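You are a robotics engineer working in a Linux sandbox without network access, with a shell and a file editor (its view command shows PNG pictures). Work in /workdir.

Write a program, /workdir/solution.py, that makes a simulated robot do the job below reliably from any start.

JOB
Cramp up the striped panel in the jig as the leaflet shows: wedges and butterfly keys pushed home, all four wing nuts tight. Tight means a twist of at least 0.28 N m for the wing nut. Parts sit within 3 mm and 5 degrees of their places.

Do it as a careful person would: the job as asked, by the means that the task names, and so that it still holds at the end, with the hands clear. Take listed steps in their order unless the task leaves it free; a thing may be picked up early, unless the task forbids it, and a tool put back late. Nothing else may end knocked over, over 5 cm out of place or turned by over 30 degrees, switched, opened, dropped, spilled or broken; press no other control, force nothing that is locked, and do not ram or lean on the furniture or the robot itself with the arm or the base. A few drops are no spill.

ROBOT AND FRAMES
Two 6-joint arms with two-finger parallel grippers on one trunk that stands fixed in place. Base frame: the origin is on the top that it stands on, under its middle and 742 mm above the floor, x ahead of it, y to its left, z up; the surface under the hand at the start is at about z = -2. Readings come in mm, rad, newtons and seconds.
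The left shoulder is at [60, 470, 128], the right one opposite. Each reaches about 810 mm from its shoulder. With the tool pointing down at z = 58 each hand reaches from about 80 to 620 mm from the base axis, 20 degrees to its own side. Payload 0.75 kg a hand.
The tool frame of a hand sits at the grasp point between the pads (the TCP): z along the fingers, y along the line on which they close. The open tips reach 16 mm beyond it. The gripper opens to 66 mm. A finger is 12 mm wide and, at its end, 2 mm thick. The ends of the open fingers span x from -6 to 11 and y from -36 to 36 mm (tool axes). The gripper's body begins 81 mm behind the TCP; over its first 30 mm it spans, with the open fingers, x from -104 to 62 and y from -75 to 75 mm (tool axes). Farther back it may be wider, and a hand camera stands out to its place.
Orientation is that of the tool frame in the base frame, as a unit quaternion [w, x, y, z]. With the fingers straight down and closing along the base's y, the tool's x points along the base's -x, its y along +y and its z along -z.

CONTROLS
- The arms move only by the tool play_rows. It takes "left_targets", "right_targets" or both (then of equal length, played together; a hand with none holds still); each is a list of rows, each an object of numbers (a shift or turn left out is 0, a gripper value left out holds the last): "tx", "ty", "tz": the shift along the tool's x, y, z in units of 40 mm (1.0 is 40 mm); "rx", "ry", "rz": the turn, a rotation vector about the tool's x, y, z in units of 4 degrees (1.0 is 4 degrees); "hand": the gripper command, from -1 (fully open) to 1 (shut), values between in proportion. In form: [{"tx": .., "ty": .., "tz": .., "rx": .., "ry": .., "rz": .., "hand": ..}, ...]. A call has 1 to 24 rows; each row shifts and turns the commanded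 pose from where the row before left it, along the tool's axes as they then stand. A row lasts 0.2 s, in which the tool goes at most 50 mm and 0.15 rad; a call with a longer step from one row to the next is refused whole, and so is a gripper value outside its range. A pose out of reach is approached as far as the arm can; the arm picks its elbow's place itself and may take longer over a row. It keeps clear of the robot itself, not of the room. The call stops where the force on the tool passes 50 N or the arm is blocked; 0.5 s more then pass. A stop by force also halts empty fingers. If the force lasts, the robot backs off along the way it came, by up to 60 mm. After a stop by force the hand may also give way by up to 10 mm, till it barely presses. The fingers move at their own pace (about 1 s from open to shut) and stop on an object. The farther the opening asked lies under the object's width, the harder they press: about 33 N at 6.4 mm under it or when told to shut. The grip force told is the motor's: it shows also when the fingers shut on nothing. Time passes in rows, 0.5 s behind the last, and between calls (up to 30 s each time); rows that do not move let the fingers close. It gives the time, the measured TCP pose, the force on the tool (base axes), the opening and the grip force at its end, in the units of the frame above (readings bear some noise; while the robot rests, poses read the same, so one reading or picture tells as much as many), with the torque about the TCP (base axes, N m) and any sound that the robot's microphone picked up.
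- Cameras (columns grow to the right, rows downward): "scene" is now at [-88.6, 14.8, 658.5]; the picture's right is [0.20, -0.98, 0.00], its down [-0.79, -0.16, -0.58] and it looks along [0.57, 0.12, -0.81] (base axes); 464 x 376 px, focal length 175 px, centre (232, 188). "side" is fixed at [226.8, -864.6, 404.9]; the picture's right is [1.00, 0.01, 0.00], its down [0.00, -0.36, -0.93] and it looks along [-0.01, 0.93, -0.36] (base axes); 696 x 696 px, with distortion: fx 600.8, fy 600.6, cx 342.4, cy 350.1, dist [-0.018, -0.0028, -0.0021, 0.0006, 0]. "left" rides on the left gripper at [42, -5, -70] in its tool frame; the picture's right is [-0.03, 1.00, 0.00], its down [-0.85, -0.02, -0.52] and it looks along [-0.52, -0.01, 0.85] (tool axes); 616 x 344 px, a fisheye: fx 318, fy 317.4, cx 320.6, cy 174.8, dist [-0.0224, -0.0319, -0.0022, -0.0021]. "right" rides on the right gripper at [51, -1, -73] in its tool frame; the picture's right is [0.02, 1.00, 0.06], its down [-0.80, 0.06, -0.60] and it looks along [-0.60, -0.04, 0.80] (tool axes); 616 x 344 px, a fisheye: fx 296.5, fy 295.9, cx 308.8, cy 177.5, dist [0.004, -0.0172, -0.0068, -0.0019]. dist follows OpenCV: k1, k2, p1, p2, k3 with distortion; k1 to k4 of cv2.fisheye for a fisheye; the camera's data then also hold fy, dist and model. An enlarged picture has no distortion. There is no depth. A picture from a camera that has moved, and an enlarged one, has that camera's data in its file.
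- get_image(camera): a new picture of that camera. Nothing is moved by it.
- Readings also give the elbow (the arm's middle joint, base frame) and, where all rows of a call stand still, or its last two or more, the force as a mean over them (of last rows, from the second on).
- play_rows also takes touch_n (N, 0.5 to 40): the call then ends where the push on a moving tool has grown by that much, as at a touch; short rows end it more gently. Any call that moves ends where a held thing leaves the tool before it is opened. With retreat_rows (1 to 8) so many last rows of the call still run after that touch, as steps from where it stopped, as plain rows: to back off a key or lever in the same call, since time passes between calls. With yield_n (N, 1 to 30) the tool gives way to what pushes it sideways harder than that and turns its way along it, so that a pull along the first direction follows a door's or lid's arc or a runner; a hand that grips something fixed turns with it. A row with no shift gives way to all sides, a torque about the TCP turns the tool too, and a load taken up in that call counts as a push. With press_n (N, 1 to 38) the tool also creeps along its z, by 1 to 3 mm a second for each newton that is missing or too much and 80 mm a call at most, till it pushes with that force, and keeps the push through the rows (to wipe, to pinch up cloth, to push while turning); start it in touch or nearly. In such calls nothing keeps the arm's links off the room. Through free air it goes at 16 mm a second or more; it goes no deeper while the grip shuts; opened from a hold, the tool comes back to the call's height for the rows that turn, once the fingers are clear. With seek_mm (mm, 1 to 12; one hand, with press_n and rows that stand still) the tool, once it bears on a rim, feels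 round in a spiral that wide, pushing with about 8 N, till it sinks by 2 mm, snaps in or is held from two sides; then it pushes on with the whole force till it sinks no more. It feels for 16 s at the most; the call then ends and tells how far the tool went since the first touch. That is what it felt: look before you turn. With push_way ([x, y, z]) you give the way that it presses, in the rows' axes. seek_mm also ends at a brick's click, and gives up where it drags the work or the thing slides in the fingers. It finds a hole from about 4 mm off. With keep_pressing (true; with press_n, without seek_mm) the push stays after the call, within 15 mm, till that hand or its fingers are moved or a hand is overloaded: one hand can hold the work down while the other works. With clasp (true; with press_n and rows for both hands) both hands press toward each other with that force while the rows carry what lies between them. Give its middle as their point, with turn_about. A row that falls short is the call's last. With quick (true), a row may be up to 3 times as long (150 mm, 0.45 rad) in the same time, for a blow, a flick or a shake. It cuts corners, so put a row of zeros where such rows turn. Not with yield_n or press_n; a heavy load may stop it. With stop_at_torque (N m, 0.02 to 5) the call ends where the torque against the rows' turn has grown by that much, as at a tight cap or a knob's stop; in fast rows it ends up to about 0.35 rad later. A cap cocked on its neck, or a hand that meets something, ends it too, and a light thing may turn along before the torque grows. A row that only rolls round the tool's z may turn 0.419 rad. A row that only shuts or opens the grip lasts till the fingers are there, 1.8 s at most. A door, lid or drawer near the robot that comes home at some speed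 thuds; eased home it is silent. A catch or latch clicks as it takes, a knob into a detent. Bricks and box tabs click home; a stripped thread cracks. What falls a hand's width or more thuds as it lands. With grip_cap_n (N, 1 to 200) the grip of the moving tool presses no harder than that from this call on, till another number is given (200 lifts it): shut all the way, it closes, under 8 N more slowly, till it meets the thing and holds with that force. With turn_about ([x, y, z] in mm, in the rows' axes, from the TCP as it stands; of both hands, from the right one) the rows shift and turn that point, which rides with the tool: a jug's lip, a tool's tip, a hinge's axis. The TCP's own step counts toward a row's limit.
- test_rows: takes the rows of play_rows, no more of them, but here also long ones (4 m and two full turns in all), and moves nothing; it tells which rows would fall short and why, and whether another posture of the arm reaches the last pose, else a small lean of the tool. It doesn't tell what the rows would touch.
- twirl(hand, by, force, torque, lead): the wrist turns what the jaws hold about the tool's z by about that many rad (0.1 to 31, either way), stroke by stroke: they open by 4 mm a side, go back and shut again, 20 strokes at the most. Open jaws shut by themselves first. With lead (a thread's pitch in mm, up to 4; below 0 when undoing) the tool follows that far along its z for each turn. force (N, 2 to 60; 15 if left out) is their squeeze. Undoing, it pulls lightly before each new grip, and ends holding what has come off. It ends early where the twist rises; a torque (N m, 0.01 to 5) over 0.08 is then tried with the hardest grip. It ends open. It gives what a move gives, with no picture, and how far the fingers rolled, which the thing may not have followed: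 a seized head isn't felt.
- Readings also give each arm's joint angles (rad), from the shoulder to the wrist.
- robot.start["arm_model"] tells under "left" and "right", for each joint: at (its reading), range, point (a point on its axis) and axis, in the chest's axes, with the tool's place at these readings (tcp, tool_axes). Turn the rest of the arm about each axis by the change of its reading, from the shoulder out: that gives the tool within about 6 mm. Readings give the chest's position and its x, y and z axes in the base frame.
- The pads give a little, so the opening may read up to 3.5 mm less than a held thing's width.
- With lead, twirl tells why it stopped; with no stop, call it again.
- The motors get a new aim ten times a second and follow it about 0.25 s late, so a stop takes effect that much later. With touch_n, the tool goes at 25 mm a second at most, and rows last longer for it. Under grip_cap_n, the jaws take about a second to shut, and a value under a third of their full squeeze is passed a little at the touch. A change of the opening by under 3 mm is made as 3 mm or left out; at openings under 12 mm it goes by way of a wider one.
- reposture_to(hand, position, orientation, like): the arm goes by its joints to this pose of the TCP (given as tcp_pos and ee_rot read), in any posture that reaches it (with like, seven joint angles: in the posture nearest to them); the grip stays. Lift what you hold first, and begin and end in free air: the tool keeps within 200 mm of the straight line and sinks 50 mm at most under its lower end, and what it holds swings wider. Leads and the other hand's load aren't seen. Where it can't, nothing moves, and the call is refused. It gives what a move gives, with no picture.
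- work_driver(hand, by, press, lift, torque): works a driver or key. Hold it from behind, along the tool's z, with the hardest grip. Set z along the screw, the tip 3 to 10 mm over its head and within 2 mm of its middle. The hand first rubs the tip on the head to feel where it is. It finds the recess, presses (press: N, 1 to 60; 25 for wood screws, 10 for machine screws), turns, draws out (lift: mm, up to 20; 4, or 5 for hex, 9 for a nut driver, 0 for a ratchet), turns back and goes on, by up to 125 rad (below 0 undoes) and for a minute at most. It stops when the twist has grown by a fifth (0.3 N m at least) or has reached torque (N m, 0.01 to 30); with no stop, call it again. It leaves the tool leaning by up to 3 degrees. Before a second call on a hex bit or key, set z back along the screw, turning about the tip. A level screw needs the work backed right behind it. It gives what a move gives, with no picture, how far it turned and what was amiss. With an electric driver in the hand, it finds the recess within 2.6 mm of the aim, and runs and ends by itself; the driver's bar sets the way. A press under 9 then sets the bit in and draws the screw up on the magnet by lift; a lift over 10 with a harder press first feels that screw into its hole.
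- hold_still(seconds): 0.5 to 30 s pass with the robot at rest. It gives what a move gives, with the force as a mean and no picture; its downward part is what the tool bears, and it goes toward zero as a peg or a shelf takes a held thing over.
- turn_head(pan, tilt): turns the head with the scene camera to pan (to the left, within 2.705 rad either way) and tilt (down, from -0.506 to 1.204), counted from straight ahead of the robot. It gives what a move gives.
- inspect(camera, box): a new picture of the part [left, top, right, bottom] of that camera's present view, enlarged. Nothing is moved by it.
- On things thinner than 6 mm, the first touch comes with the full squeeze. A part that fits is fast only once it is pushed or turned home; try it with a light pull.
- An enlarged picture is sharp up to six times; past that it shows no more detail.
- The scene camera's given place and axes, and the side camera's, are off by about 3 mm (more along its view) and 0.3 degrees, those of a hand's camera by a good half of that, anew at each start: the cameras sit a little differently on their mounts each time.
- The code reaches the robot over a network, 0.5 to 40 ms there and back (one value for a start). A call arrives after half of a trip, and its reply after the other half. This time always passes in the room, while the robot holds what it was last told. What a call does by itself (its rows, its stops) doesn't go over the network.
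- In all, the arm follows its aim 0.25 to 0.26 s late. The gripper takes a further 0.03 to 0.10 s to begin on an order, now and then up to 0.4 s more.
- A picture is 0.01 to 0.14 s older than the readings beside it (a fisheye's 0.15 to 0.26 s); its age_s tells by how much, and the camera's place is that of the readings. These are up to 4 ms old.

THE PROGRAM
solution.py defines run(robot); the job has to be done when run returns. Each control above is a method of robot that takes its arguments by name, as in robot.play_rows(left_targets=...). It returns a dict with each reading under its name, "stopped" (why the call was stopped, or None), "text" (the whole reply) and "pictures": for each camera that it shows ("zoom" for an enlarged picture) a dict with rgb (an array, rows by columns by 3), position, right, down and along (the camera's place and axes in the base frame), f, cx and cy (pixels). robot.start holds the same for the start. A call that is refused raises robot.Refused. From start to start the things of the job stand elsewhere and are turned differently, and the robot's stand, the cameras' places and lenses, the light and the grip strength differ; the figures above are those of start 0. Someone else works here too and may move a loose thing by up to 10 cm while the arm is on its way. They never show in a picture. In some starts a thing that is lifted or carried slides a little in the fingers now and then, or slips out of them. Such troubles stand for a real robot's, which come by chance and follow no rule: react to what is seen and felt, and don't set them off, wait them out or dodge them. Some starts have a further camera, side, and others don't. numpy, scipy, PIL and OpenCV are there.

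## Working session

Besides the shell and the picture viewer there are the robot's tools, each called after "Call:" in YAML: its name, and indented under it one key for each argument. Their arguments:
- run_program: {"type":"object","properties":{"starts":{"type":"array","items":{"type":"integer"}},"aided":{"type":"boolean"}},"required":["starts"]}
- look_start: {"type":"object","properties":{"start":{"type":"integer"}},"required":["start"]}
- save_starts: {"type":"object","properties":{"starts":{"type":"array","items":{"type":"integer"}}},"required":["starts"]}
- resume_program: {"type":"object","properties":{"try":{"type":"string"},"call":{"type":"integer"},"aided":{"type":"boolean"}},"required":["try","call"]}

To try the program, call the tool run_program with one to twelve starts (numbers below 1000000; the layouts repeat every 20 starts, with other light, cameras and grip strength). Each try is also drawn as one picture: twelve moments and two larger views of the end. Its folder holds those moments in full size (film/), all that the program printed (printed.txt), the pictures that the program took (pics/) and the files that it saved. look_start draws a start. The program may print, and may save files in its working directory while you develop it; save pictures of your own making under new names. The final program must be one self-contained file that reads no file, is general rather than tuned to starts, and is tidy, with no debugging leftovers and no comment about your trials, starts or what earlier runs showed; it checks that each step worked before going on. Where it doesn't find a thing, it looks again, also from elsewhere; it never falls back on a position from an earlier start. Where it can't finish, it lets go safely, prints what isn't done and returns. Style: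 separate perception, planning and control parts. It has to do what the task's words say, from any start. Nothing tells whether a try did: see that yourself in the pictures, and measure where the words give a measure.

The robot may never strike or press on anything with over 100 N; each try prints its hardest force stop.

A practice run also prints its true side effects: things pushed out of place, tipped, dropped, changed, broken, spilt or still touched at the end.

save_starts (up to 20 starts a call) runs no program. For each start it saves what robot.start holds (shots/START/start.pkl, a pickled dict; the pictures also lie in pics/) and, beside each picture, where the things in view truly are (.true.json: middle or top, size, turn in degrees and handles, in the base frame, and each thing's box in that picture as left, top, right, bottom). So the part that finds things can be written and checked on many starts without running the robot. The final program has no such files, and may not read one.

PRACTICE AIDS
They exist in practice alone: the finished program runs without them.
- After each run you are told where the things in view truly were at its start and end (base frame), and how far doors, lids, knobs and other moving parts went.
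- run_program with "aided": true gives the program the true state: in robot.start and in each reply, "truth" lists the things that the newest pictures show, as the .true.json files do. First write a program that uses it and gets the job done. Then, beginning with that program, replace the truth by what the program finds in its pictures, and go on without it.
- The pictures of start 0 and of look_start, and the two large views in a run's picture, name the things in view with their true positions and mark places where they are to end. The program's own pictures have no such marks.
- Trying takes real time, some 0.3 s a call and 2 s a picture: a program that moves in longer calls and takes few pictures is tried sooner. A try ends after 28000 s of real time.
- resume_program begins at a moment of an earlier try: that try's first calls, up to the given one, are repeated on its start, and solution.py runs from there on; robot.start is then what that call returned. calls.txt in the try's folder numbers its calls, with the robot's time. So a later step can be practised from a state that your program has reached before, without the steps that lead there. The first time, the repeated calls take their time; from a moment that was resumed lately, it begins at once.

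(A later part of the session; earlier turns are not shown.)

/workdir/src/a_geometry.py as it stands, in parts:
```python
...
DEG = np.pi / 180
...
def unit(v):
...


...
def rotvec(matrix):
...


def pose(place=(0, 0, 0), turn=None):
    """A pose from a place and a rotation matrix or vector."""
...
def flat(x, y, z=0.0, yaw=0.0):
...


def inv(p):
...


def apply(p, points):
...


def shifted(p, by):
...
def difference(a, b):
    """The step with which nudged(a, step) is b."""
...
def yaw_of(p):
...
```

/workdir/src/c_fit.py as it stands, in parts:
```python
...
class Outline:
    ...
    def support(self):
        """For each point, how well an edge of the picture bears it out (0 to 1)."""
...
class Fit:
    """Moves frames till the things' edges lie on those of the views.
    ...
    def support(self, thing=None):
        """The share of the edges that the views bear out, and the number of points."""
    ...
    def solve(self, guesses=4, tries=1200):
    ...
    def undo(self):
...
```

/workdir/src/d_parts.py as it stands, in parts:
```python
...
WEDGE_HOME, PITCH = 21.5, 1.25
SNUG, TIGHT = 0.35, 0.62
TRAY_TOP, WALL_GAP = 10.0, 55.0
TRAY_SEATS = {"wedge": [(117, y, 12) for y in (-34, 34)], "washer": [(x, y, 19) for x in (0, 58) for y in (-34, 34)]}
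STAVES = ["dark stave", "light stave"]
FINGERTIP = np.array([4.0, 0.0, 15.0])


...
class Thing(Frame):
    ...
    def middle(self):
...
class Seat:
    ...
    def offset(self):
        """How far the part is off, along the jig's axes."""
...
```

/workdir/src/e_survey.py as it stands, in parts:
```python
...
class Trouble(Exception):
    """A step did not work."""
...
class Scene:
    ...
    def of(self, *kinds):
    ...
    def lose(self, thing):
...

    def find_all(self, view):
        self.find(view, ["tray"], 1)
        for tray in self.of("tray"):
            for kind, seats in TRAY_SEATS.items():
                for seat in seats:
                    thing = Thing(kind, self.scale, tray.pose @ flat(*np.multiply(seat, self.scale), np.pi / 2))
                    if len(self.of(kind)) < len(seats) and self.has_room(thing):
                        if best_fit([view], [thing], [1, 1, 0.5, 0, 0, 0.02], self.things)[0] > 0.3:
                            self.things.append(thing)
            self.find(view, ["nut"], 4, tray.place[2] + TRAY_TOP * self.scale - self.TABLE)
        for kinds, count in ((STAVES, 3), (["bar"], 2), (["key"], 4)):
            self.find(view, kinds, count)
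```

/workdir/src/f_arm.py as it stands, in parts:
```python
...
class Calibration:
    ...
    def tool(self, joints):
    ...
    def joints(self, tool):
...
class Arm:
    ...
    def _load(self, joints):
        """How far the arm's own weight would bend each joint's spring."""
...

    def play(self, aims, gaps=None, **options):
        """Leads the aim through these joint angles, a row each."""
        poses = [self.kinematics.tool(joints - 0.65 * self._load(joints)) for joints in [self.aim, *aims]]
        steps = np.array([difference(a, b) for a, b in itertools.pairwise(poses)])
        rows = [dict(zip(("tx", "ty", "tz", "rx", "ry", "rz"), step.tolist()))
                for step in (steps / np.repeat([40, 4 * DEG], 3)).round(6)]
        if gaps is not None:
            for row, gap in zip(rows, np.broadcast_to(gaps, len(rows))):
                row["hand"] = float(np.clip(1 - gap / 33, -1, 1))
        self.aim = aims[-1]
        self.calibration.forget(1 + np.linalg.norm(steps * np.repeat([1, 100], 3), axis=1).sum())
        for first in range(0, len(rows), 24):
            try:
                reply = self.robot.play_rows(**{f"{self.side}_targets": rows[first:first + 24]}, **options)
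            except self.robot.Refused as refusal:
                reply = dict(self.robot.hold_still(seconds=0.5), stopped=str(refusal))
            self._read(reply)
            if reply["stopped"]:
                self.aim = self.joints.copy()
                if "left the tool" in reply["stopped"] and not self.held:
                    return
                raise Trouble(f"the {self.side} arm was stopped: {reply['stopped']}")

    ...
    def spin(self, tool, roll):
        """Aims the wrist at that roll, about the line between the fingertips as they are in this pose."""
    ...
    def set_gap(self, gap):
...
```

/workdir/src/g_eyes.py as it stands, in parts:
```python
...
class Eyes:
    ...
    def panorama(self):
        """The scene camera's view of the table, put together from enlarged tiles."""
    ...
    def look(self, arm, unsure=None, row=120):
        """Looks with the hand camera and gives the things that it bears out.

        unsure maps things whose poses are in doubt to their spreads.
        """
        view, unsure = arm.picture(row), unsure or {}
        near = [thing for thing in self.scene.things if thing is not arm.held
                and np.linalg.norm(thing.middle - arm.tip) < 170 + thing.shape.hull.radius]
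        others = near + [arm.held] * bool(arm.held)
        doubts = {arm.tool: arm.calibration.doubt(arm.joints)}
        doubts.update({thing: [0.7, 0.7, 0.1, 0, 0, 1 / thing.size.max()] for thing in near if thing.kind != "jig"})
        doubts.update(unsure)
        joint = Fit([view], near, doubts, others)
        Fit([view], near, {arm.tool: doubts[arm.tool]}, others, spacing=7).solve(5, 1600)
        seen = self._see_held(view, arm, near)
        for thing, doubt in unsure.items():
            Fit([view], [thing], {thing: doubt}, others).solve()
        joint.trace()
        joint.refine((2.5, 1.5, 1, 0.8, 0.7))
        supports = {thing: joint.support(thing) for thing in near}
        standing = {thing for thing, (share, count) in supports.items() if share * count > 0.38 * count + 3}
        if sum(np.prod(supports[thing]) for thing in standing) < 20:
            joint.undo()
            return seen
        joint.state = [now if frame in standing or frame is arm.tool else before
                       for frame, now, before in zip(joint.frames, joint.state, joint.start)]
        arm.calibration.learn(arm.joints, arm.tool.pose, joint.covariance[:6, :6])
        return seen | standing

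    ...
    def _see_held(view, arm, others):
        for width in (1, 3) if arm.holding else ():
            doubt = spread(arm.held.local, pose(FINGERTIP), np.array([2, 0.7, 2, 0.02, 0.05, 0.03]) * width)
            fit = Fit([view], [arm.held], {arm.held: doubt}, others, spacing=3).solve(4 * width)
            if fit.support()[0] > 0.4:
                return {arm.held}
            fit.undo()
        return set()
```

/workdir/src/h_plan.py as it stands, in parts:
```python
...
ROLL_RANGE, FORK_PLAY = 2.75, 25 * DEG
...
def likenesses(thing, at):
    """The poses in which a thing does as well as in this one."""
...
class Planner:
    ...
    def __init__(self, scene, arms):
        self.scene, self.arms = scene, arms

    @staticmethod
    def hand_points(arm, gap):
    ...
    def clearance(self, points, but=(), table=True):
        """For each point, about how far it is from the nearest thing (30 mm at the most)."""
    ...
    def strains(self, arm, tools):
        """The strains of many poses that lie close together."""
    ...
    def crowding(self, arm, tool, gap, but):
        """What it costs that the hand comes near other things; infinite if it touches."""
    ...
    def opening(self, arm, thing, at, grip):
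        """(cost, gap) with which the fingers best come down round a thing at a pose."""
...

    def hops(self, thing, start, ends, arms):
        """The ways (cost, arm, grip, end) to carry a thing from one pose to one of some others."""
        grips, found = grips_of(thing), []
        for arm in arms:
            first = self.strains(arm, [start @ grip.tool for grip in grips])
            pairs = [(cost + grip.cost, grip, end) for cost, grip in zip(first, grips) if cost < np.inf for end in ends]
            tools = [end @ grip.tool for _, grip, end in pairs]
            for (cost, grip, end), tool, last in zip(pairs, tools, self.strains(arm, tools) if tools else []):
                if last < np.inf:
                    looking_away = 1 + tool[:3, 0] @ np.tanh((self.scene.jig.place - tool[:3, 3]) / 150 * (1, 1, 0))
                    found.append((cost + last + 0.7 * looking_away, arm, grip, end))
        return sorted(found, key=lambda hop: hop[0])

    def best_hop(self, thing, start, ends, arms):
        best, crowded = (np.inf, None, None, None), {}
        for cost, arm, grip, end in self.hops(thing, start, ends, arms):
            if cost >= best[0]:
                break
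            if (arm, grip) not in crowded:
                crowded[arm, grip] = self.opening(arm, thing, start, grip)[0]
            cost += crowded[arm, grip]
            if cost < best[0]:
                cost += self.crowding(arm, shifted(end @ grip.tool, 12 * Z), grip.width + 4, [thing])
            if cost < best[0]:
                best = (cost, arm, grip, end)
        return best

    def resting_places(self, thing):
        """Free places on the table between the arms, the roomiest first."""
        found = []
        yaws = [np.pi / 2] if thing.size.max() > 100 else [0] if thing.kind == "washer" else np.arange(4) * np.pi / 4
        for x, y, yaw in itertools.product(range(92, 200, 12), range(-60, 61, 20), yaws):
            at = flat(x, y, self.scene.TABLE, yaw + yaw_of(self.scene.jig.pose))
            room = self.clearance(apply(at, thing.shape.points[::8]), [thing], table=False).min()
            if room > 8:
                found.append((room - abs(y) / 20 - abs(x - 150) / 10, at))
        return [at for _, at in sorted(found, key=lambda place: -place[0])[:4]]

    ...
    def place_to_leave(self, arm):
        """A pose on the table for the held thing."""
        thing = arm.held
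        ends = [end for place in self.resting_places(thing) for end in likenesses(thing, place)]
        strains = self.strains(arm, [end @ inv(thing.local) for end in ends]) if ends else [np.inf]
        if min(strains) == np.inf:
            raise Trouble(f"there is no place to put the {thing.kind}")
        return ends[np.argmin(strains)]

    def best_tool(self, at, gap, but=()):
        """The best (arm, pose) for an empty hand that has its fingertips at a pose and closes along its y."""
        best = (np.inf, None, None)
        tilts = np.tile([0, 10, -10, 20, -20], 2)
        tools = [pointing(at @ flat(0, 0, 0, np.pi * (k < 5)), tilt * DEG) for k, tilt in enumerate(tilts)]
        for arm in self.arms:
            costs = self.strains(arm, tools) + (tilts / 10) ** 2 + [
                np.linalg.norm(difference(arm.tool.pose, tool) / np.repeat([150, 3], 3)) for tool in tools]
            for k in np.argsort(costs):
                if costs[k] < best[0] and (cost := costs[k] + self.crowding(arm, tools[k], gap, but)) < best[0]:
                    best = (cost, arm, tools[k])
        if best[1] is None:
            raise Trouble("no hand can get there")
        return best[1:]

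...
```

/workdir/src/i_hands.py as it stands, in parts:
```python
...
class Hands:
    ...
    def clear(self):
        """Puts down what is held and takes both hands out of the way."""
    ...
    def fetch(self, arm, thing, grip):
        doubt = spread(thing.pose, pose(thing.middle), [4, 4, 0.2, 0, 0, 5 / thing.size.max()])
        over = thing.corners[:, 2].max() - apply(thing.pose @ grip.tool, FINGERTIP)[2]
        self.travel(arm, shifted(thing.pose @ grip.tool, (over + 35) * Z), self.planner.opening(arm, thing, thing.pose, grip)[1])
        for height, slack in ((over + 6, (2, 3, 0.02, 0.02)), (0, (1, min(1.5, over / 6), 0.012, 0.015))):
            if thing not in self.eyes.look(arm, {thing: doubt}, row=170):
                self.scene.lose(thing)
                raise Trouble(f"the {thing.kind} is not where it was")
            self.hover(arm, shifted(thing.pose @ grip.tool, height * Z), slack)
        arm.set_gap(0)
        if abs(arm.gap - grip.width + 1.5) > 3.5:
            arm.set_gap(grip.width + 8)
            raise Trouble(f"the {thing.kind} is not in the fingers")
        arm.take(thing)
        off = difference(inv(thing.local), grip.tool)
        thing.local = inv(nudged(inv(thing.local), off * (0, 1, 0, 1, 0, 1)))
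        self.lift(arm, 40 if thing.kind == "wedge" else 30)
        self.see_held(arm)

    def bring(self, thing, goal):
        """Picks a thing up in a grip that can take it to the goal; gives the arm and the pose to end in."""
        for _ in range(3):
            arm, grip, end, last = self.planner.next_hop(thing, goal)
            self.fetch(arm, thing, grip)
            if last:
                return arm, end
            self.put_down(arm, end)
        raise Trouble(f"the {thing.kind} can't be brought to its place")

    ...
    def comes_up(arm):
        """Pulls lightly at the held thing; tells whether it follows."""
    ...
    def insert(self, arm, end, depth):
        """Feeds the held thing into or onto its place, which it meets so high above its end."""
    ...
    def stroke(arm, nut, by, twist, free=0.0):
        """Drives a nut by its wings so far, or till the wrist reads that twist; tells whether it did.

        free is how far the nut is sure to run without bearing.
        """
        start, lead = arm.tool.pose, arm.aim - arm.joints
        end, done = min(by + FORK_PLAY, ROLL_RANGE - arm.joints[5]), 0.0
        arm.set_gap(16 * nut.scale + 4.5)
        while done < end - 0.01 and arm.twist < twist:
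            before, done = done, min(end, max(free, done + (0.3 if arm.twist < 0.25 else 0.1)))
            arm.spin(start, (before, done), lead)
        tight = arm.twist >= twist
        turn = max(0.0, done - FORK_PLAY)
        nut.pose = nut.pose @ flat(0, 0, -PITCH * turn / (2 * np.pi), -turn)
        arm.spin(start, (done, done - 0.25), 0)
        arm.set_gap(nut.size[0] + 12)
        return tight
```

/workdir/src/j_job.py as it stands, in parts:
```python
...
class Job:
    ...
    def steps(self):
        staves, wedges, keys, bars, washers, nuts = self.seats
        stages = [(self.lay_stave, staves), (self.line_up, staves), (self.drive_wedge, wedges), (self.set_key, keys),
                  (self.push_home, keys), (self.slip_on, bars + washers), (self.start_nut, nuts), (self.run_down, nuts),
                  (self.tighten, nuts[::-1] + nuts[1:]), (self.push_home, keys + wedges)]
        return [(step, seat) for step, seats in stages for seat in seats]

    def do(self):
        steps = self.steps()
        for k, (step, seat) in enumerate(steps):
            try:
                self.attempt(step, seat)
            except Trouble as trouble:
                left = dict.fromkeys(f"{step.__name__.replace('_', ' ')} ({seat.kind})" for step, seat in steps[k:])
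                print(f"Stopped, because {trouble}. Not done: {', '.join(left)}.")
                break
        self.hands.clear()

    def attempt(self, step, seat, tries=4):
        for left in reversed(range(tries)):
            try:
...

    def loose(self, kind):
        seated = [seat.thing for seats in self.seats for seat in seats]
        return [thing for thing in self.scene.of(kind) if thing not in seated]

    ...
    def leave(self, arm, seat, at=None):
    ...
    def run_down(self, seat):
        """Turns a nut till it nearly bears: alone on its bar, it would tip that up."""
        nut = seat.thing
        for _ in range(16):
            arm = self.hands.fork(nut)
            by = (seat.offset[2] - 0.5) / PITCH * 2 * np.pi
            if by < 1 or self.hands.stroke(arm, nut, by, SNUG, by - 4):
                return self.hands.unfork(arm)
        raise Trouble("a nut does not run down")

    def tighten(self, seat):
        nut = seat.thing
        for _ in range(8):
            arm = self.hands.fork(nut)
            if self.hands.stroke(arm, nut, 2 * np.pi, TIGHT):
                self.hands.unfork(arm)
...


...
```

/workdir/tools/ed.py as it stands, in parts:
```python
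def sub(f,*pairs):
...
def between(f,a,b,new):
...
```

```bash
cd /workdir && cat > /tmp/e.py <<'E'
import sys; sys.path.insert(0,'/workdir/tools')
from ed import *
sub('src/d_parts.py',("SNUG, TIGHT = 0.35, 0.62","SNUG, TIGHT = 0.36, 0.9"))
sub('src/f_arm.py',
('''        poses = [self.kinematics.tool(joints - 0.65 * self._load(joints)) for joints in [self.aim, *aims]]
        steps = np.array([difference(a, b) for a, b in itertools.pairwise(poses)])
        rows = [dict(zip(("tx", "ty", "tz", "rx", "ry", "rz"), step.tolist()))
                for step in (steps / np.repeat([40, 4 * DEG], 3)).round(6)]
        if gaps''','''        steps, rows = self._rows(aims)
        if gaps'''),
('''    def play(self, aims, gaps=None, **options):''','''    def _rows(self, aims):
        poses = [self.kinematics.tool(joints - 0.65 * self._load(joints)) for joints in [self.aim, *aims]]
        steps = np.array([difference(a, b) for a, b in itertools.pairwise(poses)])
        return steps, [dict(zip(("tx", "ty", "tz", "rx", "ry", "rz"), step.tolist()))
                       for step in (steps / np.repeat([40, 4 * DEG], 3)).round(6)]

    def meets_body(self, tool):
        """Asks the robot whether the arm would meet its body on the way down to a pose."""
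        aims = [self.calibration.joints(shifted(tool, height * Z)) for height in (120, 110, 55, 0)]
        try:
            text = self.robot.test_rows(**{f"{self.side}_targets": self._rows(aims)[1]})["text"]
        except self.robot.Refused:
            return False
        return "body" in text and any(row in text.split("(")[0] for row in "234")

    def play(self, aims, gaps=None, **options):'''))
sub('src/g_eyes.py',
('and gives the things that it bears out.','and tells which things it bears out, and how well.'),
("standing = {thing for thing,","standing = {thing: share for thing,"),
("                return {arm.held}\n","                return {arm.held: fit.support()[0]}\n"),
("        return set()","        return {}"))
sub('src/e_survey.py',
('''    def find_all(self, view):
''','''    def find_all(self, view, unsure=()):
        """Looks for all that is missing, and for those of the unsure things that aren't where they were."""
        for thing in unsure:
            fit = Fit([view], [thing], {thing: [2, 2, 1, 0, 0, 0.02]}, self.things, spacing=3).solve(2, 600)
            share, count = fit.support()
            fit.undo()
            if count > 20 and share < 0.3:
                self.lose(thing)
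'''))
sub('src/h_plan.py',
("        self.scene, self.arms = scene, arms\n","        self.scene, self.arms = scene, arms\n        self.failures, self.barred = [], {}\n"),
('''    def hops(self''','''    def mishap(self, arm, tool):
        """What it costs that a grip near this pose has failed; infinite if the arm would meet the robot."""
        tip = apply(tool, FINGERTIP)
        inward = (arm.kinematics.shoulder - tip) * (1, 1, 0)
        if np.linalg.norm(inward) < 230 or np.hypot(*tip[:2]) < 150:
            key = (arm.side, *np.round(tip / 3), *np.round(rotvec(tool) / 0.03))
            if key not in self.barred:
                self.barred[key] = arm.meets_body(shifted(tool, 6 * unit(inward)))
            if self.barred[key]:
                return np.inf
        return sum(8 * np.exp(-np.sum((difference(tool, failure) / np.repeat([30, 0.3], 3)) ** 2)) for failure in self.failures)

    def hops(self'''),
("crowded[arm, grip] = self.opening(arm, thing, start, grip)[0]","crowded[arm, grip] = self.opening(arm, thing, start, grip)[0] + self.mishap(arm, start @ grip.tool)"),
('''    def resting_places(self, thing):
        """Free places on the table between the arms, the roomiest first."""
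        found = []
        yaws = [np.pi / 2] if thing.size.max() > 100 else [0] if thing.kind == "washer" else np.arange(4) * np.pi / 4
        for x, y, yaw in itertools.product(range(92, 200, 12), range(-60, 61, 20), yaws):
            at = flat(x, y, self.scene.TABLE, yaw + yaw_of(self.scene.jig.pose))
            room = self.clearance(apply(at, thing.shape.points[::8]), [thing], table=False).min()
            if room > 8:
                found.append((room - abs(y) / 20 - abs(x - 150) / 10, at))
''','''    def resting_places(self, thing, middle=(140, 0)):
        """The roomiest free places on the table round a point, which is between the arms if none is given."""
        found = []
        yaws = [np.pi / 2] if thing.size.max() > 100 else [0] if thing.kind == "washer" else np.arange(4) * np.pi / 4
        for x, y, yaw in itertools.product(range(-48, 61, 12), range(-60, 61, 20), yaws):
            at = flat(middle[0] + x, middle[1] + y, self.scene.TABLE, yaw + yaw_of(self.scene.jig.pose))
            room = self.clearance(apply(at, thing.shape.points[::8]), [thing], table=False).min()
            if room > 8:
                found.append((room - abs(y) / 20 - abs(x) / 10, at))
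'''))
between('src/h_plan.py','''        ends = [end for place in self.resting_places(thing) for end''','''    def best_tool''','''        side = arm.kinematics.shoulder[1]
        ends = [end for middle in ((140, 0), (270, 0.65 * side), (380, 0.65 * side), (270, side), (380, side))
                for place in self.resting_places(thing, middle) for end in likenesses(thing, place)]
        costs = [self.strains(arm, [end @ inv(thing.local)])[0] + self.crowding(arm, end @ inv(thing.local), arm.gap + 7, [thing])
                 + np.linalg.norm(end[:3, 3] - thing.place) / 100 for end in ends]
        if min(costs, default=np.inf) == np.inf:
            raise Trouble(f"there is no place to put the {thing.kind}")
        return ends[np.argmin(costs)]

''')
sub('src/i_hands.py',
('''            if thing not in self.eyes.look(arm, {thing: doubt}, row=170):
                self.scene.lose(thing)''','''            if self.eyes.look(arm, {thing: doubt}, row=170).get(thing, 0) < (0.66 if thing.size.max() > 100 else 0.4):
                self.scene.lose(thing)'''),
('''        arm.set_gap(0)
        if abs(''','''        if np.linalg.norm(arm.tip - apply(thing.pose @ grip.tool, FINGERTIP)) > 4:
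            raise Trouble(f"the fingers don't get round the {thing.kind}")
        arm.set_gap(0)
        if abs('''),
('''            self.fetch(arm, thing, grip)
''','''            self.planner.failures.append(thing.pose @ grip.tool)
            self.fetch(arm, thing, grip)
            self.planner.failures.pop()
'''))
between('src/i_hands.py','''        start, lead = arm.tool.pose, arm.aim - arm.joints''',None,'''        start, roll = arm.tool.pose, arm.joints[5]
        touch = roll + FORK_PLAY
        end = min(touch + by, ROLL_RANGE)
        arm.set_gap(16 * nut.scale + 4.5)
        while roll < end and arm.twist < twist:
            roll = min(end, max(touch + free - 0.15, roll + (0.25 if roll > touch and arm.twist < 0.22 else 0.11)))
            arm.spin(start, roll)
        tight = arm.twist >= twist
        turn = max(0.0, arm.joints[5] - touch)
        nut.pose = nut.pose @ flat(0, 0, -PITCH * turn / (2 * np.pi), -turn)
        arm.spin(start, arm.joints[5] - 0.25)
        arm.set_gap(nut.size[0] + 12)
        return tight
''')
sub('src/j_job.py',
('''                  (self.tighten, nuts[::-1] + nuts[1:]), (self.push_home, keys + wedges)]''','''                  (self.snug_up, nuts[::-1]), (self.tighten, nuts + nuts), (self.push_home, keys + wedges)]'''),
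('''            self.hands.clear()
            self.scene.find_all(self.eyes.panorama())

    # ---- finding''','''            self.recover(seat)

    def recover(self, seat):
        """Leaves a part in its seat if it sticks there, frees the hands and has a fresh look."""
        for arm in self.hands.arms:
            if arm.holding and np.linalg.norm(arm.held.place - seat.pose[:3, 3]) < 35 and not self.hands.comes_up(arm):
                self.leave(arm, seat)
        self.survey()

    def survey(self):
        self.hands.clear()
        self.scene.find_all(self.eyes.panorama(), self.loose(*PARTS))

    # ---- finding'''),
('''    def loose(self, kind):''','''    def loose(self, *kinds):'''),
("self.scene.of(kind) if thing not in seated","self.scene.of(*kinds) if thing not in seated"),
('''            self.hands.clear()
            self.scene.find_all(self.eyes.panorama())
        if not''','''            self.survey()
        if not'''),
('''        """Turns a nut till it nearly bears: alone on its bar, it would tip that up."""''','''        """Turns a nut till it just bears, and no more: alone on its bar, it would tip that up."""'''),
('''            by = (seat.offset[2] - 0.5) / PITCH * 2 * np.pi
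            if by < 1 or self.hands.stroke(arm, nut, by, SNUG, by - 4):''','''            by = (seat.offset[2] - 0.1) / PITCH * 2 * np.pi
            if by < 0.5 or self.hands.stroke(arm, nut, by, SNUG, max(0.0, by - 2.5)) or by < 2:'''),
('''    def tighten(self, seat):
        nut = seat.thing
        for _ in range(8):''','''    def snug_up(self, seat):
        self.tighten(seat, SNUG)

    def tighten(self, seat, twist=TIGHT):
        nut = seat.thing
        for _ in range(8):'''),
("2 * np.pi, TIGHT):","2 * np.pi, twist):"))
sub('src/d_parts.py',('STAVES = ["dark stave", "light stave"]\n','STAVES = ["dark stave", "light stave"]\nPARTS = STAVES + ["wedge", "key", "bar", "washer", "nut"]\n'))
E
python /tmp/e.py && python tools/mk.py && grep -n "STROKE" runs/025_start15/log.txt | cut -c1-200 | sed -n '1,14p'
```

```text
10:[839 1269s] STROKE 37.59 False lean 19 -0.27:-0.07 2.74:0.20 2.50:-0.06 F 16.0 gap 21.2
16:[852 1287s] STROKE 34.42 False lean 18 -0.92:0.04 2.73:0.22 2.49:-0.07 F 14.0 gap 21.2
22:[860 1300s] STROKE 31.39 False lean 18 -0.83:0.08 2.72:0.24 2.51:-0.04 F 18.0 gap 21.6
28:[869 1314s] STROKE 27.7 False lean 18 -0.83:-0.08 2.72:0.13 2.49:-0.17 F 9.0 gap 20.9
34:[880 1330s] STROKE 24.29 False lean 19 -0.60:0.10 2.74:0.24 2.50:-0.08 F 19.0 gap 21.2
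43:[892 1353s] STROKE 21.39 False lean 19 -0.85:-0.06 2.72:0.19 2.50:-0.13 F 15.0 gap 21.2
49:[900 1367s] STROKE 18.1 False lean 18 -0.90:0.03 2.72:0.18 2.49:-0.09 F 15.0 gap 21.2
55:[909 1381s] STROKE 14.51 False lean 19 -0.85:0.02 2.73:0.20 2.50:-0.11 F 19.0 gap 21.2
64:[919 1401s] STROKE 11.77 False lean 18 -0.79:0.10 2.73:0.13 2.50:-0.08 F 12.0 gap 20.9
70:[930 1418s] STROKE 8.08 False lean 18 -0.69:0.05 2.74:0.15 2.50:-0.09 F 11.0 gap 21.2
77:[950 1442s] STROKE 4.65 False lean 18 -0.78:0.06 -0.13:0.15 0.16:0.10 0.46:0.12 0.76:0.12 1.06:0.10 1.35:0.22 1.66:0.16 1.96:0.19 2.26:0.01 2.56:0.21 2.74:0.20 2.50:-0.08 F 17.0 gap 21.6
84:[964 1460s] STROKE 1.57 False lean 18 -0.85:0.07 -0.56:0.12 -0.27:0.16 0.03:0.13 0.33:0.19 0.63:0.11 0.93:0.13 1.13:0.19 0.93:0.06 F 19.0 gap 21.6
98:[983 1494s] STROKE 38.16 False lean 0 -0.87:0.11 2.75:0.11 2.50:-0.14 F 9.0 gap 20.9
104:[991 1508s] STROKE 34.53 False lean 0 -0.66:0.03 2.74:0.14 2.50:-0.14 F 10.0 gap 20.9
```

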